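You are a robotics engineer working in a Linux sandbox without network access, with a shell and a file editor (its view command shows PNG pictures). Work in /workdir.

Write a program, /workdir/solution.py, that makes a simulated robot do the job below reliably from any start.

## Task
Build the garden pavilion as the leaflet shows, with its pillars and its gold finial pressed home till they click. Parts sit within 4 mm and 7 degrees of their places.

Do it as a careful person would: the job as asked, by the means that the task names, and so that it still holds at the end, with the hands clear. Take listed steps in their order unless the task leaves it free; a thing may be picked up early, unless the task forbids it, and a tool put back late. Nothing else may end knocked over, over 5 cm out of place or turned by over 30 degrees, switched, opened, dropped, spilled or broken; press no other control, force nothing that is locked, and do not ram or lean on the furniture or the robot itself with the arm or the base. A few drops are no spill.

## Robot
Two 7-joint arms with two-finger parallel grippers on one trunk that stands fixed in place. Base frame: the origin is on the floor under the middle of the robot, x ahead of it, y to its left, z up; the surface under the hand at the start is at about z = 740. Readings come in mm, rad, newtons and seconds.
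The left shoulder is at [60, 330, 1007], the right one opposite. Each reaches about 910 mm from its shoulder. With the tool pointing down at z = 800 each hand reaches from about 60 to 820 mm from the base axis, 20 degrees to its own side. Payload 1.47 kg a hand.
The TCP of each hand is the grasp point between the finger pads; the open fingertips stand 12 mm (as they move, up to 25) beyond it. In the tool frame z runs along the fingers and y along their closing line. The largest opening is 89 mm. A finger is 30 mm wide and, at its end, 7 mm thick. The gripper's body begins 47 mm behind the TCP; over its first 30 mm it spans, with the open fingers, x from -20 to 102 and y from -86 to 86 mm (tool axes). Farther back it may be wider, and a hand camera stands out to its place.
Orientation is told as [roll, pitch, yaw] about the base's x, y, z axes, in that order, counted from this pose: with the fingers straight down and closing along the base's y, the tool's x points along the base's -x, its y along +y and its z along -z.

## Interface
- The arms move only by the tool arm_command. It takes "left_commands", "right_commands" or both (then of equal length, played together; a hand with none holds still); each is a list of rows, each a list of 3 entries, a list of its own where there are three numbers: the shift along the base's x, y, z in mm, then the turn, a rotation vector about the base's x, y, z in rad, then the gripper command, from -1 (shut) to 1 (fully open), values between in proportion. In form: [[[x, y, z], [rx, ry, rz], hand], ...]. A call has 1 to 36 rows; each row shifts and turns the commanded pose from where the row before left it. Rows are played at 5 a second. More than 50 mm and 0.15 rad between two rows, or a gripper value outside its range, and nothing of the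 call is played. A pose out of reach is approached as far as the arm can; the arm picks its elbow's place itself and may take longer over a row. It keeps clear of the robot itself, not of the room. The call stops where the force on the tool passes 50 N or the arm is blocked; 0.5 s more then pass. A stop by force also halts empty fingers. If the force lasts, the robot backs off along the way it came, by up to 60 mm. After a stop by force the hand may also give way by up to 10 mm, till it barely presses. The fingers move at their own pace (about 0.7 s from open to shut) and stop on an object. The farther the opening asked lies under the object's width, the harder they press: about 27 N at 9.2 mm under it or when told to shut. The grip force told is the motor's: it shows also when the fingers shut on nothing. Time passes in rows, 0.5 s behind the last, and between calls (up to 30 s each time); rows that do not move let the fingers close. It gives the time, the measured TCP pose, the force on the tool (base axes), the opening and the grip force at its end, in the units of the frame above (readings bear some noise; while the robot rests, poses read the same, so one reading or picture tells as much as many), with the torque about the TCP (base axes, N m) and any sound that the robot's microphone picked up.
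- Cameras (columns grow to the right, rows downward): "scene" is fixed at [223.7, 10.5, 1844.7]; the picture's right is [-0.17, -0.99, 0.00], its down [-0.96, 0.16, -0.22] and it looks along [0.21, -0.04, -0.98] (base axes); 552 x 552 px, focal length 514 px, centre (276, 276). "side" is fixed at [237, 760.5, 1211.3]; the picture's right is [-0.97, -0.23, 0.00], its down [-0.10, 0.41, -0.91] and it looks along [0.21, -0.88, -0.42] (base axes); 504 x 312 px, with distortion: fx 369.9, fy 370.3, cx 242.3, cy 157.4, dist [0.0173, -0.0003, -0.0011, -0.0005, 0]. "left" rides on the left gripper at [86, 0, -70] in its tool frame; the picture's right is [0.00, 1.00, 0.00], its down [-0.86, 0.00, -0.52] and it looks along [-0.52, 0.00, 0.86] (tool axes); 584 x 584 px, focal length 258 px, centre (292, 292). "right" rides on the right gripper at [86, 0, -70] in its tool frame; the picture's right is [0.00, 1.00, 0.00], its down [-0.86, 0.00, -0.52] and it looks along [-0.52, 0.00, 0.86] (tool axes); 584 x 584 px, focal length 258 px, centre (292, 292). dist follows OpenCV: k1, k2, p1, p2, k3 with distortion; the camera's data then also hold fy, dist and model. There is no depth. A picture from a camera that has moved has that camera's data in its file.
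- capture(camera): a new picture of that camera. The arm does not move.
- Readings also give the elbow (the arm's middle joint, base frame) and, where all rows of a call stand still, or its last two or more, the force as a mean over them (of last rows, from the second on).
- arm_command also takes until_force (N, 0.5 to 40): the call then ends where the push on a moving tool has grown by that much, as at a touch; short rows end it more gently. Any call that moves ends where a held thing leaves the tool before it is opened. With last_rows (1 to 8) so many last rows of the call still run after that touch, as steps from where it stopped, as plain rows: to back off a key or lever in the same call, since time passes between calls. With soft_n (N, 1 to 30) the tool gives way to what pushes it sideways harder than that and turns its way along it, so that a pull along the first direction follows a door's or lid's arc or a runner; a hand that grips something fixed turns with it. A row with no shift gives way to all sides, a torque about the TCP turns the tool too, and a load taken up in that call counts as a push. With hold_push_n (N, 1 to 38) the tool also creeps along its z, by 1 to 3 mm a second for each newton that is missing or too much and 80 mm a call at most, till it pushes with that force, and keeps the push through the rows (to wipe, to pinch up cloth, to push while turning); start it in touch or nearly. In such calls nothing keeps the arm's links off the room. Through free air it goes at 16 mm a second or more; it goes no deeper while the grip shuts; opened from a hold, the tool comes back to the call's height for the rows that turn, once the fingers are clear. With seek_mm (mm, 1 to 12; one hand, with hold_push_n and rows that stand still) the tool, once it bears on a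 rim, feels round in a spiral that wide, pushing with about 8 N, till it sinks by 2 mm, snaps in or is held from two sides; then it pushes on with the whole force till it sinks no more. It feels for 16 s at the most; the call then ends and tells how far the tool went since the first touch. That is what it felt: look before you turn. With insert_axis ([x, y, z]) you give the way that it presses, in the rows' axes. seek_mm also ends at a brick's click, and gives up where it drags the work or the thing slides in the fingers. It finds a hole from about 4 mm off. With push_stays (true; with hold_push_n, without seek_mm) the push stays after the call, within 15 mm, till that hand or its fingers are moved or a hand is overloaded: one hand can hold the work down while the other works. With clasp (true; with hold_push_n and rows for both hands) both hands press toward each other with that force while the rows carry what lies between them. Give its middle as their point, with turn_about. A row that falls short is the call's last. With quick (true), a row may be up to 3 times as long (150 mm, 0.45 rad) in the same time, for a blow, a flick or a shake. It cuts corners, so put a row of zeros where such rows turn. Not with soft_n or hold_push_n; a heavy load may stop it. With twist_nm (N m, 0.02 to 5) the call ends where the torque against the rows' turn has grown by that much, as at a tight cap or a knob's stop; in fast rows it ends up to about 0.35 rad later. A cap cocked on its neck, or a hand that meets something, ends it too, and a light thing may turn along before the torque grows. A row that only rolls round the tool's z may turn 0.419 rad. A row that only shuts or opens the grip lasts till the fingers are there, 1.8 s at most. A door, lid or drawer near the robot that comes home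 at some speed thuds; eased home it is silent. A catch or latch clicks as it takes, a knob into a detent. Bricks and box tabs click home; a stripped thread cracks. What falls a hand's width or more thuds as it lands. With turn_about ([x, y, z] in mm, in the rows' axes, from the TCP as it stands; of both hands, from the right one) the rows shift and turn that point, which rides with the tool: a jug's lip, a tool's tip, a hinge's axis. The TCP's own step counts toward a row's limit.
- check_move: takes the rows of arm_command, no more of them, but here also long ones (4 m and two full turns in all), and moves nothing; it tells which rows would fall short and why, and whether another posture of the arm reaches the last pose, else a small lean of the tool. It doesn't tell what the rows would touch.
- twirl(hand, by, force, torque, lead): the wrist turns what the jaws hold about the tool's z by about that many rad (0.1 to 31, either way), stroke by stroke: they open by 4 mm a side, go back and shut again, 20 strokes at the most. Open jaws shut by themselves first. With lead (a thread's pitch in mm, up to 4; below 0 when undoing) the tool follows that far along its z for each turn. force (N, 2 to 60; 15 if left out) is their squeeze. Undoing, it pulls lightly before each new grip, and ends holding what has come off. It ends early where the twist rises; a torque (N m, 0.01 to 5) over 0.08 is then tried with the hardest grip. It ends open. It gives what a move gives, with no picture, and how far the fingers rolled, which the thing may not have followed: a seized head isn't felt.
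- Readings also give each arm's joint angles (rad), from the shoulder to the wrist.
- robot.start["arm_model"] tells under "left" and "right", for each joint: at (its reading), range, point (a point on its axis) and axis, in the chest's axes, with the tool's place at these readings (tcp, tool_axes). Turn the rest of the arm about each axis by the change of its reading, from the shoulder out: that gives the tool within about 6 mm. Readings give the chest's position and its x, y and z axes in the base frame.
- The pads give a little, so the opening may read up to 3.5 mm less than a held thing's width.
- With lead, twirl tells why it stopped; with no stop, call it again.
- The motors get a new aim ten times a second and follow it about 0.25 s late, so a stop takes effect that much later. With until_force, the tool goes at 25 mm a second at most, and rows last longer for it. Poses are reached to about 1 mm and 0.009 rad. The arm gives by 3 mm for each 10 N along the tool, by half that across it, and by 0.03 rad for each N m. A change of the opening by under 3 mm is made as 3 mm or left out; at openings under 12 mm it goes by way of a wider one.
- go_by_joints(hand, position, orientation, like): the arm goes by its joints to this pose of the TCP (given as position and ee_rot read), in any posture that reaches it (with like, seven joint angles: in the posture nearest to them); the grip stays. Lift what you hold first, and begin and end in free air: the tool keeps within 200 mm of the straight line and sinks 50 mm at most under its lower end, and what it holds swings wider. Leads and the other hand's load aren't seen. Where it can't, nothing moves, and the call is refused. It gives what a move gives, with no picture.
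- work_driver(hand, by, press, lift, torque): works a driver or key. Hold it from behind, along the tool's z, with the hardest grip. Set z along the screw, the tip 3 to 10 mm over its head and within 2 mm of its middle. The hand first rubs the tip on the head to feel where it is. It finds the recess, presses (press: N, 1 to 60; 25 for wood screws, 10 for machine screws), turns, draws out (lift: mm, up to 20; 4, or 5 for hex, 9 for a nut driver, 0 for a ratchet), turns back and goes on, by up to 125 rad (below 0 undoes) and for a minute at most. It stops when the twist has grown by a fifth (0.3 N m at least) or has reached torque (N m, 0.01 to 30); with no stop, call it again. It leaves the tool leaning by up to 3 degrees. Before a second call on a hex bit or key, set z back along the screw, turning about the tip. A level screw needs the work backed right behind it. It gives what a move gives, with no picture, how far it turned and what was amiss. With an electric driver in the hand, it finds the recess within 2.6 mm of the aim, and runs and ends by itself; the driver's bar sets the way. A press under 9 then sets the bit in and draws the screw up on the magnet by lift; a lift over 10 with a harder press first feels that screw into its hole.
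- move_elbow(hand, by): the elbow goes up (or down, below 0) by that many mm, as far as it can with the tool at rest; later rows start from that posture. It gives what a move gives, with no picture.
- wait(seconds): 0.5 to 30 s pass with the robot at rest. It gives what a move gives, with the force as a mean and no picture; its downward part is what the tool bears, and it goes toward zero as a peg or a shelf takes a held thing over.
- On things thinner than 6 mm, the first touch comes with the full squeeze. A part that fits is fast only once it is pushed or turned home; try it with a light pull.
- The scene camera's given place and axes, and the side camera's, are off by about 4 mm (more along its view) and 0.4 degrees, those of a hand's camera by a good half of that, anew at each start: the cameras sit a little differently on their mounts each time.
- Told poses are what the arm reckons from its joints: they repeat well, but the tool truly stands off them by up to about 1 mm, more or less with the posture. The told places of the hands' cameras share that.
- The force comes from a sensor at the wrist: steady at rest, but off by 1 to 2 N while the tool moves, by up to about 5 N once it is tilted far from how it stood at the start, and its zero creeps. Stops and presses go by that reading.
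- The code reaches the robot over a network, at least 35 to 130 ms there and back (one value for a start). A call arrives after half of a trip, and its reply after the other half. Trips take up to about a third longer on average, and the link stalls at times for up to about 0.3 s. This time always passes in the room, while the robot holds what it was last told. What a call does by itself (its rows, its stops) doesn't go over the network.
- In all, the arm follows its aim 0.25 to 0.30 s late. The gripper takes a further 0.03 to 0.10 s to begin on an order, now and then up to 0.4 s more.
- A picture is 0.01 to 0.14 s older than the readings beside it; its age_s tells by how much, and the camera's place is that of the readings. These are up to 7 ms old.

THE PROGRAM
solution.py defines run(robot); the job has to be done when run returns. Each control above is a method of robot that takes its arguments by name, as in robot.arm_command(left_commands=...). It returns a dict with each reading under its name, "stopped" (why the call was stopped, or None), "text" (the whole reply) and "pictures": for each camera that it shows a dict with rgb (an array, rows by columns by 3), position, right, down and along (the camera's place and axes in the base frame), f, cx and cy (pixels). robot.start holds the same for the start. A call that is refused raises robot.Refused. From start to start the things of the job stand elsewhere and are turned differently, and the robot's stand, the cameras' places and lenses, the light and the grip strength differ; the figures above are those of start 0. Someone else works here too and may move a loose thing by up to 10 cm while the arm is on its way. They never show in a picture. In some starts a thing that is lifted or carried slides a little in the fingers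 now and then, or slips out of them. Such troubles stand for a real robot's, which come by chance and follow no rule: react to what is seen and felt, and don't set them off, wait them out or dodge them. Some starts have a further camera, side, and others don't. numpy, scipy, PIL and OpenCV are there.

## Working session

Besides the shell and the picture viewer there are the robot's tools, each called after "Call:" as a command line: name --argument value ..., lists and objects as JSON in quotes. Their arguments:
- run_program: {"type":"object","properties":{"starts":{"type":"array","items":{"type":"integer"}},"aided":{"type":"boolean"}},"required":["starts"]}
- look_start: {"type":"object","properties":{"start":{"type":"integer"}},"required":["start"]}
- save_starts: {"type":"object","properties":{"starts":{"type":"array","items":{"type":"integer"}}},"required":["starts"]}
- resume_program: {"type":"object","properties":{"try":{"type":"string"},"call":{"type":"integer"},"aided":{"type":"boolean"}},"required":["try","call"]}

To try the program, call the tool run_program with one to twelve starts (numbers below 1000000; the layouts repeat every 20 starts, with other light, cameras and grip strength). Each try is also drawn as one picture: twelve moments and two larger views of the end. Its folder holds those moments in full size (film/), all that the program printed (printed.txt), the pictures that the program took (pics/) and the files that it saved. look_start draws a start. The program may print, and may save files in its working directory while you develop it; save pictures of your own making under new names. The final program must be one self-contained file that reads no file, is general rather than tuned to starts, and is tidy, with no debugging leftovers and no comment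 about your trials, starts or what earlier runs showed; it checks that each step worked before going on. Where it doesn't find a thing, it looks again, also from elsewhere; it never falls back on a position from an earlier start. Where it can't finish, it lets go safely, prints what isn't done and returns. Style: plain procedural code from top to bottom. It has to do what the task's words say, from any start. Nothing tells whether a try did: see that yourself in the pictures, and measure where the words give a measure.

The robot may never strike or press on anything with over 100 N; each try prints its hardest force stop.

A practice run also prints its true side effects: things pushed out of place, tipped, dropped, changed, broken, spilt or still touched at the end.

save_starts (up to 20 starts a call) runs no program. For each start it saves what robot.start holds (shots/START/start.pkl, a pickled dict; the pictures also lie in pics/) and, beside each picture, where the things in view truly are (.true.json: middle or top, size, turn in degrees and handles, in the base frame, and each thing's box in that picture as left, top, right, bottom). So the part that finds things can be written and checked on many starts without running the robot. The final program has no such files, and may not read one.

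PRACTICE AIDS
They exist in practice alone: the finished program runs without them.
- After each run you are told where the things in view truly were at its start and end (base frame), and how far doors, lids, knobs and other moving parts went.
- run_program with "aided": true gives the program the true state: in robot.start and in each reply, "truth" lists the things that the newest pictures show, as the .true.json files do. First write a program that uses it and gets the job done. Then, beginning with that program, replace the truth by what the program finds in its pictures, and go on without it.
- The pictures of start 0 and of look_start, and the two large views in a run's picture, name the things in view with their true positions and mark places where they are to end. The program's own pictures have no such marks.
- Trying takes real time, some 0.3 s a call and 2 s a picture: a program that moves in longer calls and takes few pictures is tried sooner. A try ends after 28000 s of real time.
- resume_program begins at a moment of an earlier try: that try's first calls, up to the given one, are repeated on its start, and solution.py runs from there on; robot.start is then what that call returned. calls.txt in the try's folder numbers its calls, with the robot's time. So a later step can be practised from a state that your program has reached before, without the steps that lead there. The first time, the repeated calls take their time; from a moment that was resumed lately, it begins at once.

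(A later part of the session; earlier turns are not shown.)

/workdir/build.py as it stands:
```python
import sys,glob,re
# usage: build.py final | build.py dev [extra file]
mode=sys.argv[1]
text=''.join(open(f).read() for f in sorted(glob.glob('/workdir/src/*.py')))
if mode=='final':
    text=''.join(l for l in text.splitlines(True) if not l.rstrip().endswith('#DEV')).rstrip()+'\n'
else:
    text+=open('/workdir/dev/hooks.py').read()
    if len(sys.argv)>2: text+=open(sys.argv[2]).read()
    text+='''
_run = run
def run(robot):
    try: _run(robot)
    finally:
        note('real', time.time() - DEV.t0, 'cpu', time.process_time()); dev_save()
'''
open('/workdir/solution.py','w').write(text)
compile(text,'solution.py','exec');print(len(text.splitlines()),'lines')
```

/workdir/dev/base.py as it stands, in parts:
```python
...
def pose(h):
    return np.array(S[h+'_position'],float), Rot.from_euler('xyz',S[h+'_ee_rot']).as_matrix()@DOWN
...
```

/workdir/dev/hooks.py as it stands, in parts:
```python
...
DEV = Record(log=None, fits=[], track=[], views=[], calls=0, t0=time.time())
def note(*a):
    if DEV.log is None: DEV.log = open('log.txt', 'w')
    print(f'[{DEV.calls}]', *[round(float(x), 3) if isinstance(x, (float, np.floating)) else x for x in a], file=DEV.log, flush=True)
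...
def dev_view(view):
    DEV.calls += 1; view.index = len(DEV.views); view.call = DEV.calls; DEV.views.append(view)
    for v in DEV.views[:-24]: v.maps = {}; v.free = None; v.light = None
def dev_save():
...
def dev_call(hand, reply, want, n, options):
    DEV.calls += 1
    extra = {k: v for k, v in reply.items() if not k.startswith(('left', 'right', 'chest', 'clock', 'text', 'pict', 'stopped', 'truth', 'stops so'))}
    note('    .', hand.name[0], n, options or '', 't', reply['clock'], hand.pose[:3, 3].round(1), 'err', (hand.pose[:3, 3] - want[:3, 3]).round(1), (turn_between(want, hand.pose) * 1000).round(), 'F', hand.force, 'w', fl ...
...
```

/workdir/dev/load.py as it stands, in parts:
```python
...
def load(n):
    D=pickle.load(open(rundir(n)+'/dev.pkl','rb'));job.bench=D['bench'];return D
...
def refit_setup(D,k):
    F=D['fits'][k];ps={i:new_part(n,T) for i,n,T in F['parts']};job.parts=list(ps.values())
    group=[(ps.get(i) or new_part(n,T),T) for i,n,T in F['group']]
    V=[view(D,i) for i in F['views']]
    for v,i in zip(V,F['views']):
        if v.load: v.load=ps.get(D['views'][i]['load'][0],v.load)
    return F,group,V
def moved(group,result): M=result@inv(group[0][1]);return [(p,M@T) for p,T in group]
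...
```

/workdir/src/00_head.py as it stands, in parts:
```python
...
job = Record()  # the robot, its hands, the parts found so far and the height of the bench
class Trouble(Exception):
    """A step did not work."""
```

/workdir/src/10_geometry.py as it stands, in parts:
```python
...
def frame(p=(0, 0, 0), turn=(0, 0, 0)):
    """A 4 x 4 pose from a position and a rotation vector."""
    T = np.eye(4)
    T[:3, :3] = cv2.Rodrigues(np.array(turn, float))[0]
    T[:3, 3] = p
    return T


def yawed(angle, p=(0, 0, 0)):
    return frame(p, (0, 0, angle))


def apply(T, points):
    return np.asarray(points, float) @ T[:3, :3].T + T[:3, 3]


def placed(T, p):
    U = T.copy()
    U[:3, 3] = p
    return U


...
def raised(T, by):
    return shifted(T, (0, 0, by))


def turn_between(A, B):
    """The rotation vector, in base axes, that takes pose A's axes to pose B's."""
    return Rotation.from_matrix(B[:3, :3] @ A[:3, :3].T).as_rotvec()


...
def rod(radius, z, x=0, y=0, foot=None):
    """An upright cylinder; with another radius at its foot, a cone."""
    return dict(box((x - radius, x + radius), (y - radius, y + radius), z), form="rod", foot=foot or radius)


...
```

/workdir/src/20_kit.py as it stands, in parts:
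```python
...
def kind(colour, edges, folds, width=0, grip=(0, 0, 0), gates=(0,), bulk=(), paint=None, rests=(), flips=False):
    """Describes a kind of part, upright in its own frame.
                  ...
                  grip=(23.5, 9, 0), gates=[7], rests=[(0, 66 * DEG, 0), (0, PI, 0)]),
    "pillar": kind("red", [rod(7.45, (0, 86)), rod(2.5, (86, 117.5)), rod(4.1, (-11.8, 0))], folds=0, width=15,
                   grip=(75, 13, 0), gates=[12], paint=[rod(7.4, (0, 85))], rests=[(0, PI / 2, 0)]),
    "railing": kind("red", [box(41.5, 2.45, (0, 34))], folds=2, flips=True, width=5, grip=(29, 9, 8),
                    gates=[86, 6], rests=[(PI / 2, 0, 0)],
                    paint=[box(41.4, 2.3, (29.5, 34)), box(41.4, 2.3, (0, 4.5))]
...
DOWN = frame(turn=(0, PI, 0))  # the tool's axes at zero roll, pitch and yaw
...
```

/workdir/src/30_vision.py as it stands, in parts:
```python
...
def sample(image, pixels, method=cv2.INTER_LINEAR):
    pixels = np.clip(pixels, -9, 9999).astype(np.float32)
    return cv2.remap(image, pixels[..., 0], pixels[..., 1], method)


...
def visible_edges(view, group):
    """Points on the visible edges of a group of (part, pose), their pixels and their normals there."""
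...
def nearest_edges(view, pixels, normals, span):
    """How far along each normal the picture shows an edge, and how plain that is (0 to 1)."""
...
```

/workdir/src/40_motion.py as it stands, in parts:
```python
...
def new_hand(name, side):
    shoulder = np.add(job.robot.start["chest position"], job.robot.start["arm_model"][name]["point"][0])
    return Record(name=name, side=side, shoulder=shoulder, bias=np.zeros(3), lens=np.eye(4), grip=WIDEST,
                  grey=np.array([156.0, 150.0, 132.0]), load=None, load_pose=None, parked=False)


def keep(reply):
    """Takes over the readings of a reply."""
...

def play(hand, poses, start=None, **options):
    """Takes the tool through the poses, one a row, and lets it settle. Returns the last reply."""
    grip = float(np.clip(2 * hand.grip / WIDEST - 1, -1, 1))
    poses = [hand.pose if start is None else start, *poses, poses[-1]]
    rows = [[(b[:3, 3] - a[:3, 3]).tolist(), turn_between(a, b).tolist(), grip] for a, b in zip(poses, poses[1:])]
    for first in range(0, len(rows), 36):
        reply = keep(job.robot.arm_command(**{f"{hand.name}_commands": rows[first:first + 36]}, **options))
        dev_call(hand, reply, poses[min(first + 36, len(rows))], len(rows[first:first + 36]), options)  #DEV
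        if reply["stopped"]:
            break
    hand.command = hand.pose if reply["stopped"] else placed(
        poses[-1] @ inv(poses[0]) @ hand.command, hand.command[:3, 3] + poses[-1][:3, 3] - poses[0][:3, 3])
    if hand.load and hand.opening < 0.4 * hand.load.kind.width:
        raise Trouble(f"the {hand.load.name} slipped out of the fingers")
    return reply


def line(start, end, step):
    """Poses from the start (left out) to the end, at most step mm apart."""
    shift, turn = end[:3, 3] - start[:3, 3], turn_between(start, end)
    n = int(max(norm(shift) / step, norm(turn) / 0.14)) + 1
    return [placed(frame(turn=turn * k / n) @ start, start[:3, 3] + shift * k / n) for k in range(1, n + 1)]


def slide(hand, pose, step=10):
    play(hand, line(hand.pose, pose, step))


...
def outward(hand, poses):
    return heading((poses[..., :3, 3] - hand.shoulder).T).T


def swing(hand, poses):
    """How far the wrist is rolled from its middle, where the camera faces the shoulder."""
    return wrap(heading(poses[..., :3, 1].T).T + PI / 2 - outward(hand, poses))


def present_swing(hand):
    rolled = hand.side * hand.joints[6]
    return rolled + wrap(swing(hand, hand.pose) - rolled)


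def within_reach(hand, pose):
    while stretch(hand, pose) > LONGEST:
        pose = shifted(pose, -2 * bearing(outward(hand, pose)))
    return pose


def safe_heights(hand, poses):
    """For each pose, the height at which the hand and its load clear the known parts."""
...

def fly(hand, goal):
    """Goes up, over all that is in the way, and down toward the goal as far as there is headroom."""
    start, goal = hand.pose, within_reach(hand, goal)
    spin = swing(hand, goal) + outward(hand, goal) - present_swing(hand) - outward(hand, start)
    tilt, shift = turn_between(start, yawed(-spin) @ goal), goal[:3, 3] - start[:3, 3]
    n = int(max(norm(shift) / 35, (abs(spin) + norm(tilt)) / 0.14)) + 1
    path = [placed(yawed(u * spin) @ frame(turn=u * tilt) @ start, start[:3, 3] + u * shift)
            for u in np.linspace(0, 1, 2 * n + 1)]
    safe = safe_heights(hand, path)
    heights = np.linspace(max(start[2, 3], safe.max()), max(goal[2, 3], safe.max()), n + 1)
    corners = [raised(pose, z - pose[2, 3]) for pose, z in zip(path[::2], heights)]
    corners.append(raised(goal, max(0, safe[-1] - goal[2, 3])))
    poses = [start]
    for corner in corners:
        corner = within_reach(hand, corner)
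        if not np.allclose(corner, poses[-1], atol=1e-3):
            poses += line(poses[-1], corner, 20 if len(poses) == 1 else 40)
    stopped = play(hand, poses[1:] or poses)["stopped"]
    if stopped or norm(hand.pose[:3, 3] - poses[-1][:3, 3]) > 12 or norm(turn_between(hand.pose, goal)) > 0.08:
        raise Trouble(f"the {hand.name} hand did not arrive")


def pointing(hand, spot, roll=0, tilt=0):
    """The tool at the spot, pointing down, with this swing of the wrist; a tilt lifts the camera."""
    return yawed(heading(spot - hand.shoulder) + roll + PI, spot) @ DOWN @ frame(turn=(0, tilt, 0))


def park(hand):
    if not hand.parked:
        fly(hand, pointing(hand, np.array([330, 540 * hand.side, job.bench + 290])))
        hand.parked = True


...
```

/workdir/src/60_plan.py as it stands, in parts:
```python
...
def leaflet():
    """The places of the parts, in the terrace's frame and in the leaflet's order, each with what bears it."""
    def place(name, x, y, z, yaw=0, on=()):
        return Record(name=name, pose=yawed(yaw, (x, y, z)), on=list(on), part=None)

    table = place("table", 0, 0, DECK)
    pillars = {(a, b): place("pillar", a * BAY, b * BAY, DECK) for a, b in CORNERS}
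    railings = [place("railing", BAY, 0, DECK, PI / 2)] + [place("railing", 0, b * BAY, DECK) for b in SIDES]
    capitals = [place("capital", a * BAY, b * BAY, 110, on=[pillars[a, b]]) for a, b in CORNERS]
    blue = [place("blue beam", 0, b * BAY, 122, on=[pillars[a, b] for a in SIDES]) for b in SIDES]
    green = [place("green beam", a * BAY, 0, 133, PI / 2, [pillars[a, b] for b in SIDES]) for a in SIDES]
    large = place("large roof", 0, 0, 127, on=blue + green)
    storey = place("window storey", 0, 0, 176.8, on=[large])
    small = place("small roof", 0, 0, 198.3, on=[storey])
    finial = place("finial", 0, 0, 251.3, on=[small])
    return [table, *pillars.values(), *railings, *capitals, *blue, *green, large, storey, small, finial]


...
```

```bash
cd /workdir; ./lg 11.6 | grep -E "=====|lowered|PLACED|TROUBLE|pressed|CLICK|real" | cut -c1-150; ./lg 11.6 600
```

```text
[50] ===== table left 0.005 -0.0
[66] lowered [0. 0.] 3 [-0.3 0.31] [0.4 -0.1 0.5]
[71] PLACED table 0.904 [0.02 -0.11 23.41] [0.04 -0.1 -0.59] [-0.51 0.03 -0.]
[71] ===== pillar left 0.075 -0.0
[97] lowered [0. 0.] 3 [9.55 0.39] [0.4 0.2 0.]
[114] lowered [0. 0.] 3 [0.38 0.82] [0.5 0.2 0.6]
[120] pressed True [0.2 2.1 15.5] 1.0
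[126] PLACED pillar 0.835 [-50.3 -50.27 23.53] [-0.25 -0.32 -0.48] [-0.07 -0.01 -0.]
[126] ===== pillar left 0.075 -0.0
[152] lowered [0. 0.] 3 [11.13 0.75] [0.7 0.4 0.2]
[169] lowered [0. 0.] 3 [9.89 0.2] [0.4 0.4 0.2]
[175] lowered [0.8 0.] 3 [11.27 0.95] [0.6 0.4 0.5]
[186] lowered [-0.8 0.] 3 [0.48 0.32] [0.4 0.2 0.6]
[192] pressed True [0.3 0.5 14.7] 1.2
[198] PLACED pillar 0.866 [49.37 50.93 23.95] [-0.78 0.81 -0.05] [0.6 0.53 0.01]
[198] ===== pillar left 0.082 -0.0
[214] lowered [0. 0.] 3 [0.99 0.36] [0.7 0.3 0.8]
[219] pressed True [0.4 0.2 13.7] 1.2
[225] PLACED pillar 0.821 [-50.05 49.34 23.3] [0.06 -0.66 -0.7] [-0.49 -0.29 -0.01]
[225] ===== pillar left 0.047 -0.0
[243] lowered [0. 0.] 3 [1.09 0.54] [0.5 0.6 0.3]
[250] pressed True [-0.4 1.7 16.] 1.3
[256] PLACED pillar 0.896 [49.26 -49.27 24.2] [-0.85 0.59 0.2] [0.51 0.66 0.01]
[256] ===== railing left 0.17 -0.0
[277] lowered [0. 0.] 3 [17.58 0.46] [0.6 0.7 0.2]
[283] lowered [0. 0.] 3 [4.3 0.64] [0.7 0.9 0.4]
[300] lowered [0. 0.] 3 [4.95 0.63] [0.5 0.9 0.3]
[311] lowered [0.8 0.] 3 [-0.59 0.65] [0.5 0.7 0.2]
[316] PLACED railing 0.982 [0.39 -49.99 23.68] [0.38 0.08 -0.32] [-0.02 -0.02 0.22]
[316] ===== railing left 0.143 -0.0
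[337] lowered [0. 0.] 3 [17.07 0.08] [0.7 0.4 -0.3]
[346] lowered [0. 0.] 3 [0.27 0.3] [0.8 0.3 0.6]
[351] PLACED railing 0.81 [50.16 0.04 23.21] [0.15 0.07 -0.79] [0.05 -0.04 0.57]
[351] ===== railing left 0.15 -0.0
[372] lowered [0. 0.] 3 [17.32 0.45] [1. 0. -0.1]
[381] lowered [0. 0.] 3 [-0.46 0.39] [1.1 0.3 0.2]
[386] PLACED railing 0.868 [-0.08 50.49 23.62] [-0.16 0.47 -0.38] [0.06 -0.07 0.76]
[386] ===== capital left 0.301 -0.0
[411] lowered [0. 0.] 3 [0.33 0.41] [0.8 0.2 0.2]
[416] PLACED capital 0.858 [50.63 -50.4 110.13] [0.09 0.29 -0.05] [0.08 -0.13 -0.]
[416] ===== capital left 0.185 -0.0
[432] lowered [0. 0.] 3 [0.59 0.58] [1.2 0.5 0.]
[437] PLACED capital 0.771 [50.47 50.28 109.26] [0.14 0.78 -0.66] [0.1 -0.12 0.]
[437] ===== capital left 0.172 -0.0
[463] lowered [0. 0.] 3 [0.36 0.44] [1.2 0.5 0.2]
[468] PLACED capital 0.817 [-49.77 49.81 109.54] [0.79 -0.44 0.26] [0.07 -0.06 0.]
[468] ===== capital left 0.176 -0.0
[484] lowered [0. 0.] 3 [31.65 0.22] [0.7 0.7 0.1]
[493] lowered [0. 0.] 3 [0.11 0.35] [0.9 0.3 0.4]
[498] PLACED capital 0.837 [-49.28 -50.42 109.92] [0.8 -0.41 0.45] [-0.03 0.02 -0.]
[498] ===== blue beam left 0.762 -0.0
[524] lowered [0. 0.] 3 [-0.81 0.5] [1.5 0.3 0.9]
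[529] PLACED blue beam 0.968 [-0.61 -50.04 120.84] [-0.44 -0.12 -1.21] [-0.13 0.11 -0.18]
[529] ===== blue beam left 0.712 -0.0
[547] lowered [0. 0.] 3 [-0.76 0.69] [1.3 0.4 0.9]
[552] PLACED blue beam 0.922 [0.24 49.8 120.46] [0.73 -0.14 -1.31] [-0.2 0.47 0.33]
[552] ===== green beam left 0.162 -0.0
[570] lowered [0. 0.] 3 [-0.89 0.24] [1.1 0.4 0.9]
[575] PLACED green beam 0.956 [49.84 0.29 132.01] [0.15 0.07 -1.04] [-0.13 0.01 0.03]
[575] ===== green beam left 0.164 -0.0
[593] lowered [0. 0.] 3 [-0.55 0.35] [0.7 0.3 0.1]
[598] PLACED green beam 0.973 [-50.02 -0.14 131.92] [0.36 -0.36 -0.57] [-0.1 -0.1 -0.31]
[598] ===== large roof right 0.696 -0.0
[612] TROUBLE the pavilion is not where it was
[612] real 824.14 cpu 64.104
[601] pick look large roof 0.933 0.971 [554.79 -356.39 746.3] [0.25 0.14 0.5] 0.31
[603] pick look large roof 0.772 0.936 [554.56 -356.35 746.16] [-0.23 0.05 -0.14] 0.381
[607] load 0.824 [-0.15 0.18 0.29 0.17 1.06 -0.05] wide 0.826 [-1.16 -0.08 1.14 0. 0.68 0.03]
[610] load 0.831 [-0.25 0.25 0.37 -0.07 0.98 -0.06] wide 0.831 [-0.57 0.23 0.69 -0.1 0.89 -0.09]
[610] building 0.854 [-1.62 -2.31 0.73] [-0.38 2.42 -1.7]
[610] under blue beam 1.0 [0.13 0.07 0.] [0.38 49.84 120.46] 0.271
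[610] under blue beam 0.924 [0.06 0.01 0.] [-0.55 -50.04 120.84] 0.166
[610] under green beam 0.993 [0.02 0. -0.01] [49.87 0.28 132.01] 0.251
[610] under green beam 0.0 [0. 0. 0.] [-50.02 -0.14 131.92] 0.346
[612] load 0.837 [-0.38 0.08 0.49 -0.03 1.01 0.02] wide 0.861 [-0.91 0.13 0.96 -0.17 0.77 -0.06]
[612] building 0.0 [0. 0. 0.] [0. 0. 0.]
[612] TROUBLE the pavilion is not where it was
[612] real 824.14 cpu 64.104
```

```bash
cd /workdir && for s in 1 4 9; do echo "--- $s"; ./lg 11.$s | grep -E "=====|lowered|TROUBLE|pressed|CLICK|real|search|gone" | sed -E 's/ \[[^]]*\]$//' | cut -c1-100 | awk '{printf "%s | ", $0} /=====/{print ""}' | sed 's/lowered//g; s/\[0\. 0\.\] 3//g'; done
```

```text
--- 1
[50] ===== table left 0.006 -0.0 | 
[70]   [-0.73 0.28] | [75] ===== pillar left 1.623 8.0 | 
[93]   [1.12 0.35] | [100] pressed True [-0.7 0.1 14.9] 1.2 | [106] ===== pillar left 0.068 -0.0 | 
[132]   [-0.11 0.7] | [138] pressed True [-1.5 1.7 14.3] 1.3 | [144] ===== pillar left 0.084 -0.0 | 
[170]   [0.73 0.26] | [175] pressed True [-1.3 0. 13.4] 1.3 | [181] ===== pillar left 0.04 -0.0 | 
[201]   [11. 0.49] | [205]   [0.38 0.29] | [211] pressed True [0.1 0.1 14.8] 1.1 | [217] ===== railing left 0.311 -0.0 | 
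[243]   [17.2 0.67] | [258]   [-0.48 0.93] | [263] ===== railing left 0.241 -0.0 | 
[280]   [17.14 0.55] | [295]   [4.86 0.68] | [306]   [5.48 0.33] | [317]  [0.8 0.] 3 [4.96 0.65] | [330]  [-0.8 0.] 3 [4.95 0.34] | [336]  [0. 0.8] 3 [-0.56 0.2] | [341] ===== railing left 0.108 -0.0 | 
[360]   [16.8 0.61] | [364]   [-0.23 0.22] | [369] ===== capital right 0.801 -0.0 | 
[374] TROUBLE the capital is no longer where it was | [374] ===== capital right 0.246 -0.0 | 
[394]   [31.5 0.71] | [405]   [31.57 0.92] | [422]  [0.8 0.] 3 [31.61 1.1] | [428]  [-0.8 0.] 3 [-1.57 0.25] | [433] ===== capital right 0.89 -0.0 | 
[450]   [-1.5 1.05] | [455] ===== capital left 0.857 -0.0 | 
[472]   [-0.39 0.81] | [477] search capital | [485] ===== capital left 0.163 -0.0 | 
[501]   [0.05 0.61] | [506] ===== blue beam left 0.818 -0.0 | 
[522]   [0.01 0.32] | [527] ===== blue beam left 0.703 -0.0 | 
[543]   [19.5 0.3] | [547]   [-0.25 0.5] | [552] ===== green beam right 0.891 -0.0 | 
[579]   [-0.9 0.3] | [584] ===== green beam right 0.783 -0.0 | 
[607]   [-1.21 0.32] | [612] ===== large roof right 0.138 -0.0 | 
[625] TROUBLE the pavilion is not where it was | [625] real 931.743 cpu 69.755 | --- 4
[50] ===== table left 0.012 -0.0 | 
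[66]   [-0.47 0.26] | [71] ===== pillar left 0.202 -0.0 | 
[87]   [9.73 0.24] | [100]   [10.34 0.24] | [113]  [0.8 0.] 3 [9.93 0.25] | [122]  [-0.8 0.] 3 [0.81 0.42] | [129] pressed True [-1.8 -0.7 15.9] 1.8 | [135] ===== pillar left 0.03 -0.0 | 
[158]   [1.11 0.28] | [164] pressed True [-2.8 0.2 15.1] 1.4 | [170] ===== pillar left 0.068 -0.0 | 
[186]   [0.57 0.46] | [192] pressed True [0.2 0.9 15.6] 1.8 | [198] ===== pillar left 0.019 -0.0 | 
[224]   [0.4 0.19] | [229] pressed True [-2. 0.3 14.7] 1.5 | [235] ===== railing left 0.297 -0.0 | 
[252]   [16.33 0.49] | [254]   [-0.52 0.32] | [259] ===== railing left 0.077 -0.0 | 
[280]   [17.49 0.19] | [295]   [-1.14 0.24] | [300] ===== railing left 0.063 -0.0 | 
[319]   [17.18 0.42] | [323]   [-0.5 0.88] | [328] ===== capital right 0.738 -0.0 | 
[333] TROUBLE the capital is no longer where it was | [333] ===== capital right 0.62 -0.0 | 
[351]   [-0.27 0.11] | [356] ===== capital left 1.357 -0.0 | 
[369] TROUBLE the left hand did not arrive | [369] real 560.357 cpu 46.301 | --- 9
[50] ===== table left 0.001 -0.0 | 
[75]   [-0.49 0.22] | [80] ===== pillar left 0.194 -0.0 | 
[96]   [10.56 0.78] | [100]   [0.65 0.2] | [107] pressed True [-0.2 1.2 15.6] 1.1 | [113] ===== pillar left 0.058 -0.0 | 
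[133]   [1.28 0.51] | [139] pressed True [-2. 0.7 15.9] 1.4 | [145] ===== pillar left 0.031 -0.0 | 
[170]   [1.57 0.3] | [176] pressed True [-1.2 1.2 16.3] 1.6 | [182] ===== pillar left 0.038 -0.0 | 
[198]   [0.83 0.45] | [203] pressed True [-1.7 1.7 15.9] 1.2 | [209] ===== railing left 0.153 -0.0 | 
[230]   [16.87 0.42] | [236]   [-0.49 0.43] | [241] ===== railing left 0.152 -0.0 | 
[264]   [17.71 0.42] | [270]   [-0.46 0.48] | [275] ===== railing left 0.144 -0.0 | 
[301]   [85.26 1.23] | [315]   [18.06 0.62] | [324]   [5.34 0.39] | [328]   [4.12 0.72] | [334]  [0.8 0.] 3 [5.35 0.36] | [343]  [-0.8 0.] 3 [4.42 0.51] | [358]  [0. 0.8] 3 [6.28 0.25] | [367]  [-0. -0.8] 3 [3.83 0.48] | [384]  [1.6 0.] 3 [4.84 0.84] | [401]  [-1.6 0.] 3 [5.95 0.96] | [412]  [0. 1.6] 3 [5.58 0.44] | [429]  [-0. -1.6] 3 [-0.54 0.65] | [434] ===== capital right 0.803 -0.0 | 
[451]   [-0.41 0.38] | [456] ===== capital right 0.194 -0.0 | 
[482]   [0.47 0.34] | [487] ===== capital right 0.179 -0.0 | 
[503]   [0.98 0.32] | [508] ===== capital left 0.78 -0.0 | 
[534]   [32.91 10.82] | [550]   [32.95 6.32] | [565]  [0.8 0.] 3 [32.95 9.84] | [572] real 808.315 cpu 62.541 | 
```

```bash
cd /workdir && grep -E "^\[(32[89]|33[0-5]|35[5-9]|36[0-9])\]" runs/011_start4/log.txt | sed -E 's/ +/ /g' | cut -c1-230; echo; grep -E "^\[(50[7-9]|51[0-9]|52[0-6])\]" runs/011_start9/log.txt | grep -v -e " load " -e " under" -e building| sed -E 's/ +/ /g' | cut -c1-230
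```

```text
[328] building 0.773 [-0.14 0.17 -0.18] [-0.18 -0.91 -0.06]
[328] PLACED railing 0.725 [-0.37 50.39 22.81] [-0.31 0.44 -1.19] [-0.06 -0.07 0.64]
[328] ===== capital right 0.738 -0.0
[329] . l 18 t 521.0 [ 329.8 538.8 1030.4] err [-0.2 -1.2 0.2] [-5. 1. -4.] F [-0.3 -0.7 -0.2] w 14.7 j [ 0.8 -1.1 -0.9 2.2 -0.8 1.7 0.8] 
[330] . r 24 t 526.5 [356.7 135.4 834. ] err [ 1. -0.5 0.9] [-3. 2. 4.] F [ 0. -0.5 0.4] w 30.7 j [ 1. 0.4 -0. 1.9 0. 0.8 -0. ] 
[331] pick look capital 1.0 0.728 [397.93 205.01 747.39] [1.68 2.52 1.46] 0.219
[332] . r 6 t 528.5 [397.9 204.6 808.8] err [-0.1 -0.4 0. ] [ 0. -4. 2.] F [ 0.2 -0.3 0.2] w 30.7 j [ 1. 0.7 -0. 1.5 -0. 0.9 -0. ] 
[333] pick look capital 0.044 0.002 [397.94 205. 747.94] [ 0.01 -0.01 0.56] 0.231
[333] TROUBLE the capital is no longer where it was
[333] ===== capital right 0.62 -0.0
[334] . r 4 t 531.1 [366.7 181.7 833.2] err [ 0.3 -0.7 0.2] [ 4. 0. -1.] F [ 0.3 -0.5 0.6] w 30.7 j [ 1. 0.6 0. 1.7 -0. 0.9 -0.1] 
[335] pick look capital 1.0 0.704 [397.58 256.8 747.42] [1.22 2.3 1.63] 0.051
[355] . r 5 t 563.5 [394.9 -97.1 975.7] err [ 0. 0. -0.7] [ 0. -1. 2.] F [ 0.3 -0.5 0.1] w 30.7 j [ 0.8 -0.2 -0.1 2.3 -0. 1.1 0.3] 
[356] building 0.756 [ 0.01 -0.06 -0.39] [-0.59 -0.53 -2.79]
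[356] PLACED capital 0.782 [-49.83 -49.56 109.13] [ 0.36 0.22 -0.18] [ 0.1 0.04 -0. ]
[356] ===== capital left 1.357 -0.0
[357] . r 15 t 568.0 [ 329.9 -540.8 1031.1] err [-0.1 -0.8 0.9] [0. 5. 2.] F [-0.1 -0.4 0.3] w 30.7 j [ 0.2 -0.6 -0.7 2.3 -0.4 1.4 0.4] 
[358] . l 11 t 570.9 [318.1 306.8 832.9] err [-0.2 0. -0. ] [ 2. -2. 1.] F [-0.5 -0.7 0. ] w 30.7 j [ 1.1 -1. -1.1 2.9 -1. 1.2 0.8] 
[359] pick look capital 1.0 0.828 [396.38 306.63 747.69] [0.09 0.27 1.91] 0.409
[360] . l 5 t 572.7 [396.3 306.5 809.5] err [-0.1 -0.2 0.4] [ 2. -2. 1.] F [-0.4 -0.8 -0.1] w 30.7 j [ 1.5 -0.9 -1.5 2.6 -1.1 1. 0.9] 
[361] pick look capital 0.798 1.0 [396.4 306.78 746.42] [ 0.02 0.15 -1.27] 0.389
[362] . l 5 {'until_force': 4} t 574.6 [396.8 306.6 796.9] err [ 0.4 -0.2 -0.2] [ 2. -2. 1.] F [-0.6 -0.6 0. ] w 30.7 j [ 1.5 -0.9 -1.5 2.6 -1.1 1. 0.9] 
[363] . l 7 {'until_force': 4} t 576.7 [396. 307. 773.5] err [-0.4 0.2 -0.2] [-7. 0. 1.] F [-0.3 -0.5 -0.3] w 30.7 j [ 1.6 -0.8 -1.6 2.6 -1.2 0.9 0.9] 
[364] . l 2 t 577.9 [396. 307. 773.5] err [0. 0. 0.] [0. 0. 0.] F [-0.2 -0.8 -0.2] w 20.8 j [ 1.6 -0.8 -1.6 2.6 -1.2 0.9 0.9] 
[365] load 0.607 [ 0.16 0.3 0.03 0.3 -0.62 -0.01] wide 0.606 [ 0.46 0.31 -0.25 0.2 -0.59 -0. ]
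[366] . l 6 t 580.0 [395.8 306.8 789.8] err [-0.3 -0.2 0.1] [ 0. -1. 1.] F [-0.5 -0.9 -0.5] w 20.8 j [ 1.5 -0.9 -1.5 2.6 -1.1 1. 0.9] 
[367] . l 21 t 585.0 [506.5 -32.6 991. ] err [ 0.4 0.1 -1.2] [ 6. -4. 2.] F [-0.3 -0.9 -0.4] w 20.8 j [ 2.9 -0.7 -1.8 1.5 -0.7 1.5 0.4] 
[368] load 0.58 [ 0.07 0.3 0.11 0.12 -0.42 -0.01] wide 0.63 [-1.38 0.29 1.4 0.18 -1.7 -0. ]
[368] building 0.766 [-1.82 -2.23 0.25] [ 0.39 -0. 4.31]
[368] under pillar 0.562 [-0.06 -0.06 -0. ] [ 49.72 -50.12 23.77] 0.258
[369] . l 5 t 586.8 [541.2 -64.1 956.2] err [-23.9 21.1 22.9] [ 2. -1. -10.] F [-0.4 -0.6 -0.1] w 20.8 j [ 3.1 -1.1 -1.6 1.3 -1.1 1.7 0.5] 
[369] TROUBLE the left hand did not arrive
[369] real 560.357 cpu 46.301

[507] . r 5 t 731.5 [363.7 -64.3 978.1] err [-0.5 -0. -0.6] [ 2. -0. 0.] F [ 0.8 -0.3 0.1] w 30.8 j [ 1.3 -0.3 -0.5 2.2 -0.2 1.1 0.3] 
[508] PLACED capital 0.612 [-50. 49.77 108.46] [ 0.04 -0.23 -0.94] [ 0.07 -0.2 0. ]
[508] ===== capital left 0.78 -0.0
[509] . r 16 t 735.9 [ 329.9 -540.7 1031.2] err [-0.1 -0.7 1.1] [ 3. -2. 1.] F [ 0.7 -0.5 0.4] w 30.8 j [ 0.5 -0.8 -0.9 2.3 -0.6 1.5 0.6] 
[510] . l 9 t 738.4 [262.4 427.4 827.7] err [-0.4 -0.6 0.4] [-2. 1. 3.] F [-0.2 0.1 -0.3] w 30.8 j [ 0.7 -1.7 -1.2 2.9 -1.3 1.7 0.8] 
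[511] pick look capital 1.0 0.934 [337.49 450.86 741.97] [0.04 0.31 1.78] 0.26
[512] . l 6 t 740.5 [337.6 451. 804. ] err [ 0. 0.2 -0.6] [ 7. 2. -6.] F [-0.2 0.3 -0.1] w 30.8 j [ 1. -1.6 -1.4 2.7 -1.4 1.7 0.8] 
[513] pick look capital 0.749 0.985 [337.47 450.88 741.03] [-0.03 0.02 -0.93] 0.402
[514] . l 5 {'until_force': 4} t 742.3 [337.7 451.3 792. ] err [0.2 0.4 0.1] [-3. 4. 3.] F [-0.1 0. -0.1] w 30.8 j [ 1. -1.6 -1.5 2.7 -1.5 1.6 0.8] 
[515] . l 7 {'until_force': 4} t 744.4 [337.7 450.6 767.7] err [ 0.2 -0.3 -0.5] [ 3. -4. -6.] F [-0.4 0.1 0. ] w 30.8 j [ 1. -1.6 -1.5 2.7 -1.6 1.6 0.8] 
[516] . l 2 t 745.9 [337.7 450.6 767.8] err [0. 0. 0.1] [0. 0. 0.] F [-0.3 0.3 -0.1] w 19.6 j [ 1. -1.6 -1.5 2.7 -1.6 1.6 0.8] 
[518] . l 6 t 747.9 [337.5 450.5 784.7] err [-0.2 -0.1 0.8] [ 1. 2. -0.] F [0.1 0. 0. ] w 19.6 j [ 1. -1.6 -1.5 2.7 -1.5 1.6 0.8] 
[519] . l 25 t 753.5 [392.2 -55.3 992.4] err [ 0.5 0.3 -0.2] [1. 6. 1.] F [-0.3 0. 0.6] w 19.6 j [ 2.8 -0.9 -1.4 1.8 -0.9 1.6 0.5] 
[521] . l 5 t 755.5 [ 429.1 -116.5 940.8] err [-3.9 8.5 6.4] [-4. -3. 2.] F [ 0. -0.2 0.3] w 19.6 j [ 3.1 -1.1 -1.6 1.6 -1.1 1.5 0.5] 
[522] line up 31.563 9.185
[523] . l 7 {'until_force': 4} t 757.8 [ 435.9 -118.4 930.2] err [3. 7. 9.2] [-5. -2. 20.] F [-0.3 0.5 0.3] w 19.6 j [ 3.1 -1.1 -1.6 1.6 -1.1 1.6 0.5] 
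[524] line up 21.465 7.713
[525] . l 5 {'until_force': 4} t 759.8 [ 437.6 -119. 926. ] err [4.7 6.1 5.2] [-17. -5. 17.] F [-0.1 0.1 0. ] w 19.6 j [ 3.1 -1.1 -1.6 1.6 -1.1 1.5 0.5] 
[526] line up 17.225 7.514
```

```bash
cd /workdir && sed -i 's/    for v in DEV.views\[:-24\]: v.maps = {}; v.free = None; v.light = None/    for v in DEV.views[:-120]: v.maps = {}; v.free = None; v.light = None/' dev/hooks.py && cat > dev/x_elbow.py <<'E'
def run(robot):
    job.robot, job.bench, job.random, job.places = robot, 740.0, np.random.default_rng(0), leaflet()
    job.hands = left, right = new_hand("left", 1), new_hand("right", -1)
    keep(robot.start); left.command, right.command = left.pose, right.pose; job.parts = []
    print(robot.start["arm_model"]["left"]["range"])
    def show(tag, h, r):
        keep(r); print(tag, r['clock'], h.pose[:3, 3], h.joints, r[h.name + '_elbow'], r['stopped'], r['text'][:150].replace('\n', ' '))
    for h in job.hands:
        show('elbow', h, robot.move_elbow(hand=h.name, by=200))
        show('elbow', h, robot.move_elbow(hand=h.name, by=200))
        r = robot.go_by_joints(hand=h.name, position=h.told.tolist(), orientation=[0, 0, 0], like=[float(outward(h, h.pose)), 0, 0, 2, 0, 1.3, float(h.joints[6])])
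        show('joints', h, r)
    park(right); print(right.joints)
    for p, roll in (((330, 540, 1030), 0), ((262, 427, 900), 0), ((392, -55, 1000), 0.5), ((560, -100, 1000), 0.5), ((318, 307, 900), 0), ((640, 300, 950), 0), ((506, -32, 990), 0), ((330, 540, 1030), 0), ((220, 150, 900), 0), ((560, -100, 1000), 0.5)):
        fly(left, pointing(left, np.array(p, float), roll)); print(p, left.joints)
    show('elbow', left, robot.move_elbow(hand='left', by=200))
E
python3 build.py dev dev/x_elbow.py
```

```text
1279 lines
```

Call:
run_program --starts '[9]'

```text
start 9: the program ran to its end; ended at 52 s after 18 calls; force stops 0; side effects: none; picture: runs/012_start9/film.png
truly, at the start (base frame, mm): stone terrace middle [469.0, -74.0, 755.0], turned -88.0 degrees; tiny round table middle [297.0, 100.0, 760.0], turned -90.0 degrees; gold capital middle [337.0, 452.0, 746.0], turned -149.0 degrees; gold capital middle [297.0, 258.0, 752.0], turned -90.0 degrees; gold capital middle [297.0, 206.0, 752.0], turned -90.0 degrees; gold capital middle [297.0, 154.0, 752.0], turned -90.0 degrees; lattice railing middle [415.0, 319.0, 763.0], turned 0.0 degrees; lattice railing middle [415.0, 281.0, 763.0], turned 0.0 degrees; lattice railing middle [415.0, 243.0, 763.0], turned 0.0 degrees; blue beam middle [415.0, 205.0, 751.0], turned 0.0 degrees; blue beam middle [415.0, 129.0, 751.0], turned 0.0 degrees; green beam middle [415.0, 167.0, 751.0], turned 0.0 degrees; green beam middle [415.0, 91.0, 751.0], turned 0.0 degrees; large roof middle [520.0, -412.0, 778.0], turned -92.0 degrees; window storey middle [317.0, -432.0, 761.0], turned 135.0 degrees; small roof middle [331.0, -278.0, 776.0], turned -90.0 degrees
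truly, at the end (base frame, mm): stone terrace middle [469.0, -74.0, 755.0], turned -88.0 degrees; tiny round table middle [297.0, 100.0, 760.0], turned -90.0 degrees; gold capital middle [337.0, 452.0, 746.0], turned -149.0 degrees; gold capital middle [297.0, 258.0, 752.0], turned -90.0 degrees; gold capital middle [297.0, 206.0, 752.0], turned -90.0 degrees; gold capital middle [297.0, 154.0, 752.0], turned -90.0 degrees; lattice railing middle [415.0, 319.0, 763.0], turned 0.0 degrees; lattice railing middle [415.0, 281.0, 763.0], turned 0.0 degrees; lattice railing middle [415.0, 243.0, 763.0], turned 0.0 degrees; blue beam middle [415.0, 205.0, 751.0], turned 0.0 degrees; blue beam middle [415.0, 129.0, 751.0], turned 0.0 degrees; green beam middle [415.0, 167.0, 751.0], turned 0.0 degrees; green beam middle [415.0, 91.0, 751.0], turned 0.0 degrees; large roof middle [520.0, -412.0, 778.0], turned -92.0 degrees; window storey middle [317.0, -432.0, 761.0], turned 135.0 degrees; small roof middle [331.0, -278.0, 776.0], turned -90.0 degrees
433, 3.05433], [-1.65806, 3.10669], [-3.05433, 3.05433]]
elbow 0.9 [ 406.4  221.5 1070.1] [ 0.64 -0.41 -0.27  2.13 -0.11  1.41 -2.73] [12.0, 384.1, 1296.1] None clock: 0.9 left_position: [406.4, 221.5, 1070.1] left_ee_rot: [0.0, 0.0, 0.0] left_contact_force: [0.2, 0.0, -0.1] left_moment: [0.0, 0.03, 0.0] left_
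elbow 1.9 [ 406.4  221.5 1070.1] [ 0.64 -0.41 -0.27  2.13 -0.11  1.41 -2.73] [12.0, 384.1, 1296.1] None clock: 1.9 left_position: [406.4, 221.5, 1070.1] left_ee_rot: [0.0, 0.0, 0.0] left_contact_force: [0.0, -0.1, 0.0] left_moment: [0.02, 0.01, 0.0] left
joints 3.4 [ 406.1  221.7 1070. ] [ 0.11 -0.4   0.16  2.13  0.06  1.41 -2.9 ] [-7.2, 329.0, 1296.9] None clock: 3.4 left_position: [406.1, 221.7, 1070.0] left_ee_rot: [-0.002, 0.0, -0.002] left_contact_force: [0.1, -0.3, -0.3] left_moment: [0.04, 0.01, 0.
elbow 4.5 [ 434.3 -159.7 1033.5] [ 1.27 -0.32 -0.74  2.08 -0.22  1.31 -2.52] [77.0, -393.0, 1297.0] None clock: 4.5 left_position: [406.3, 221.6, 1070.2] left_ee_rot: [-0.002, 0.0, -0.002] left_contact_force: [0.0, -0.1, -0.1] left_moment: [0.01, -0.01, 0
elbow 5.8 [ 434.4 -159.8 1033.5] [ 0.87 -0.25 -0.4   2.09 -0.1   1.28 -2.63] [58.9, -363.0, 1302.9] None clock: 5.8 left_position: [406.3, 221.6, 1070.2] left_ee_rot: [-0.002, 0.0, -0.002] left_contact_force: [-0.2, -0.2, -0.1] left_moment: [0.03, -0.04, 
joints 7.1 [ 434.4 -160.1 1033.7] [ 0.43 -0.23 -0.01  2.09 -0.    1.28 -2.71] [46.0, -336.8, 1303.8] None clock: 7.1 left_position: [406.3, 221.6, 1070.2] left_ee_rot: [-0.002, 0.0, -0.002] left_contact_force: [-0.1, -0.3, 0.1] left_moment: [0.04, -0.02, 0
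[-0.59 -0.46 -0.06  2.3  -0.03  1.31  0.02]
(330, 540, 1030) [-0.93 -0.48  0.22  2.3   0.11  1.31 -0.1 ]
(262, 427, 900) [-0.74 -0.9   0.3   2.92  0.26  1.13 -0.21]
(392, -55, 1000) [-1.12 -0.35  1.81  1.8   0.35  1.27  0.24]
(560, -100, 1000) [-2.02 -0.91  2.16  0.85  0.72  1.64  0.24]
(318, 307, 900) [-0.55 -0.83  0.62  2.81  0.5   1.11 -0.42]
(640, 300, 950) [-0.61  0.53  0.85  1.57 -0.42  1.24  0.26]
(506, -32, 990) [-0.09  0.56  1.04  1.5  -0.48  1.36  0.3 ]
(330, 540, 1030) [-1.07 -0.5   0.33  2.3   0.16  1.31 -0.17]
(220, 150, 900) [-0.05 -1.11  0.82  2.82  0.73  1.35 -0.65]
(560, -100, 1000) [-2.   -0.96  2.04  0.82  0.83  1.69  0.2 ]
elbow 52.4 [ 560.9  -99.8 1000.1] [-2.19 -0.79  2.62  0.86  0.36  1.55  0.35] [221.2, 149.0, 1180.1] None clock: 52.4 left_position: [560.9, -99.8, 1000.1] left_ee_rot: [0.002, 0.002, 2.929] left_contact_force: [-0.2, -0.1, 0.4] left_moment: [0.01, -0.04,
```

```bash
cd /workdir && python3 - <<'E'
s=open('src/40_motion.py').read()
a=s.index('def fly(');b=s.index('def pointing(')
s=s[:a]+'''def hop(hand, pose, roll):
    """A short way by the joints, with the elbow upright. Long ways by rows let it wander to the joints' stops."""
    like = [-hand.side * outward(hand, pose), 0, 0, 2, 0, 1.3, hand.side * roll]
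    angles = Rotation.from_matrix((pose @ DOWN)[:3, :3]).as_euler("xyz")
    before = hand.joints  #DEV
    try:
        reply = keep(job.robot.go_by_joints(hand=hand.name, position=(pose[:3, 3] - hand.bias).tolist(),
                                            orientation=angles.tolist(), like=np.array(like).tolist()))
    except job.robot.Refused as e:
        DEV.calls += 1; note("REFUSED", e)  #DEV
        return play(hand, line(hand.pose, pose, 40))
    dev_call(hand, reply, pose, 0, dev_sag(hand, before))  #DEV
    hand.command = hand.pose
    check_load(hand)
    return reply


def fly(hand, goal):
    """Goes up, over all that is in the way, and down toward the goal as far as there is headroom."""
    def check(reply, pose):
        if reply["stopped"] or norm(hand.pose[:3, 3] - pose[:3, 3]) > 12 or norm(turn_between(hand.pose, pose)) > 0.08:
            raise Trouble(f"the {hand.name} hand did not arrive")

    start, goal = hand.pose, within_reach(hand, goal)
    rolls = present_swing(hand), swing(hand, goal)
    spin = rolls[1] + outward(hand, goal) - rolls[0] - outward(hand, start)
    tilt, shift = turn_between(start, yawed(-spin) @ goal), goal[:3, 3] - start[:3, 3]
    n = int(max(norm(shift[:2]) / 170, abs(spin) / 2, norm(tilt) / 0.6)) + 1
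    path = [placed(yawed(u * spin) @ frame(turn=u * tilt) @ start, start[:3, 3] + u * shift)
            for u in np.linspace(0, 1, 12 * n + 1)]
    safe = safe_heights(hand, path)
    heights = np.linspace(max(start[2, 3], safe.max()), max(goal[2, 3], safe.max()), n + 1)
    corners = [within_reach(hand, raised(pose, z - pose[2, 3])) for pose, z in zip(path[::12], heights)]
    end = within_reach(hand, raised(goal, max(0, safe[-1] - goal[2, 3])))
    if heights[0] > start[2, 3] + 3:
        check(slide(hand, corners[0], 20), corners[0])
    for corner, roll in zip(corners[1:], np.linspace(*rolls, n + 1)[1:]):
        check(hop(hand, corner, roll), corner)
    if heights[-1] > end[2, 3] + 3:
        check(slide(hand, end, 30), end)


'''+s[b:]
s=s.replace('''    if hand.load and hand.opening < 0.4 * hand.load.kind.width:
        raise Trouble(f"the {hand.load.name} slipped out of the fingers")
    return reply
''','''    check_load(hand)
    return reply
''').replace('def play(','''def check_load(hand):
    if hand.load and hand.opening < 0.4 * hand.load.kind.width:
        raise Trouble(f"the {hand.load.name} slipped out of the fingers")


def play(''').replace("    play(hand, line(hand.pose, pose, step))\n","    return play(hand, line(hand.pose, pose, step))\n")
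open('src/40_motion.py','w').write(s)
open('dev/hooks.py','a').write('''def dev_fk(hand, q):
    m = job.robot.start.get('arm_model') and job.robot.start['arm_model'][hand.name]
    if not m: return np.zeros(3)
    T = np.eye(4)
    for p, a, d in zip(m['point'], m['axis'], q - np.array(m['at'])): T = T @ frame(p, np.array(a) * d) @ frame(-np.array(p))
    return apply(T, m['tcp'])
def dev_sag(hand, before):
    P = np.array([dev_fk(hand, before + u * (hand.joints - before)) for u in np.linspace(0, 1, 11)])
    E = P - np.linspace(P[0], P[-1], 11)
    return 'sag %.0f side %.0f' % (E[:, 2].min(), norm(E[:, :2], axis=1).max())
''')
def sub(f,a,b,n=1):
    s=open(f).read(); assert s.count(a)>=1,(f,a); open(f,'w').write(s.replace(a,b))
k='src/20_kit.py'
sub(k,"gates=[86, 6]","gates=[85, 6]")
sub(k,"[rod(7.45, (0, 86)), rod(2.5, (86, 117.5)), rod(4.1, (-11.8, 0))]","[rod(7.5, (0, 85)), rod(2.5, (85, 117)), rod(4.2, (-12, 0))]")
p='src/60_plan.py'
for b,a in (("BAY, 109,","BAY, 110,"),("BAY, 121,","BAY, 122,"),("0, 132,","0, 133,"),("0, 126,","0, 127,"),("175.8","176.8"),("197.3","198.3"),("250.3","251.3")): sub(p,a,b)
E
cat > dev/gam.py <<'E'
from dev.load import *
# residual toward the bright side against contrast, for several gammas
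rows={g:[] for g in (1,2.2,3,4)}
for run in ('11.6','11.1','11.9'):
    D=load(run);R={g:[] for g in rows}
    ks=[k for k,F in enumerate(D['fits']) if F['group'][0][1] in ('table','railing','blue beam','green beam','pillar') and F['share']>.75 and F['doubt'][0] in(0.1,0.3) and len(F['views'])==1]
    for k in ks[::2]:
        F,g,V=refit_setup(D,k);v=V[0];g=moved(g,F['result'])
        for gam in rows:
            v.light=(v.rgb.astype('f')/255)**gam
            P,px,n=visible_edges(v,g)
            if len(P)<6: continue
            off,pl=nearest_edges(v,px,n,2)
            a=sample(v.rgb.astype('f'),(px+2.5*n)[None])[0].mean(1);b=sample(v.rgb.astype('f'),(px-2.5*n)[None])[0].mean(1)
            c=np.log((a+1)/(b+1));ok=(pl>.5)&(abs(off)<1.2)
            R[gam].append(np.c_[abs(c),off*np.sign(c)][ok])
    for gam in rows:
        X=np.vstack(R[gam]);print(run,gam,[(round(np.median(X[(X[:,0]>a)&(X[:,0]<b),1]),2),int(((X[:,0]>a)&(X[:,0]<b)).sum())) for a,b in((0,.15),(.15,.3),(.3,.5),(.5,.8),(.8,3))],np.median(abs(X[:,1])).round(3))
E
sed -i 's/box(41.5, 2.45/box(41.5, 2.5/' src/20_kit.py; python3 dev/gam.py 2>&1 | sed 's/np.float64//g'
```

```text
11.6 1 [((-0.07), 521), ((0.02), 554), ((-0.02), 719), ((-0.03), 1031), ((-0.12), 1232)] 0.274
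11.6 2.2 [((-0.08), 505), ((0.05), 547), ((0.02), 709), ((0.02), 1013), ((-0.0), 1228)] 0.253
11.6 3 [((-0.07), 475), ((0.07), 529), ((0.05), 680), ((0.04), 995), ((0.04), 1208)] 0.281
11.6 4 [((-0.01), 390), ((0.08), 447), ((0.06), 621), ((0.07), 925), ((0.07), 1133)] 0.284
11.1 1 [((0.02), 391), ((-0.06), 642), ((-0.16), 660), ((-0.28), 562), ((-0.33), 1067)] 0.334
11.1 2.2 [((0.08), 381), ((0.05), 631), ((0.0), 646), ((-0.07), 585), ((-0.0), 1102)] 0.258
11.1 3 [((0.15), 345), ((0.11), 604), ((0.06), 616), ((0.03), 580), ((0.12), 995)] 0.301
11.1 4 [((0.15), 275), ((0.16), 521), ((0.15), 564), ((0.13), 565), ((0.27), 926)] 0.347
11.9 1 [((-0.08), 249), ((-0.07), 333), ((-0.06), 361), ((-0.08), 561), ((-0.14), 741)] 0.325
11.9 2.2 [((-0.03), 247), ((-0.02), 318), ((-0.04), 348), ((-0.03), 545), ((-0.06), 737)] 0.315
11.9 3 [((-0.01), 211), ((0.02), 297), ((-0.03), 337), ((-0.01), 522), ((-0.04), 722)] 0.317
11.9 4 [((0.03), 167), ((-0.01), 236), ((-0.04), 309), ((0.0), 499), ((-0.01), 678)] 0.319
```

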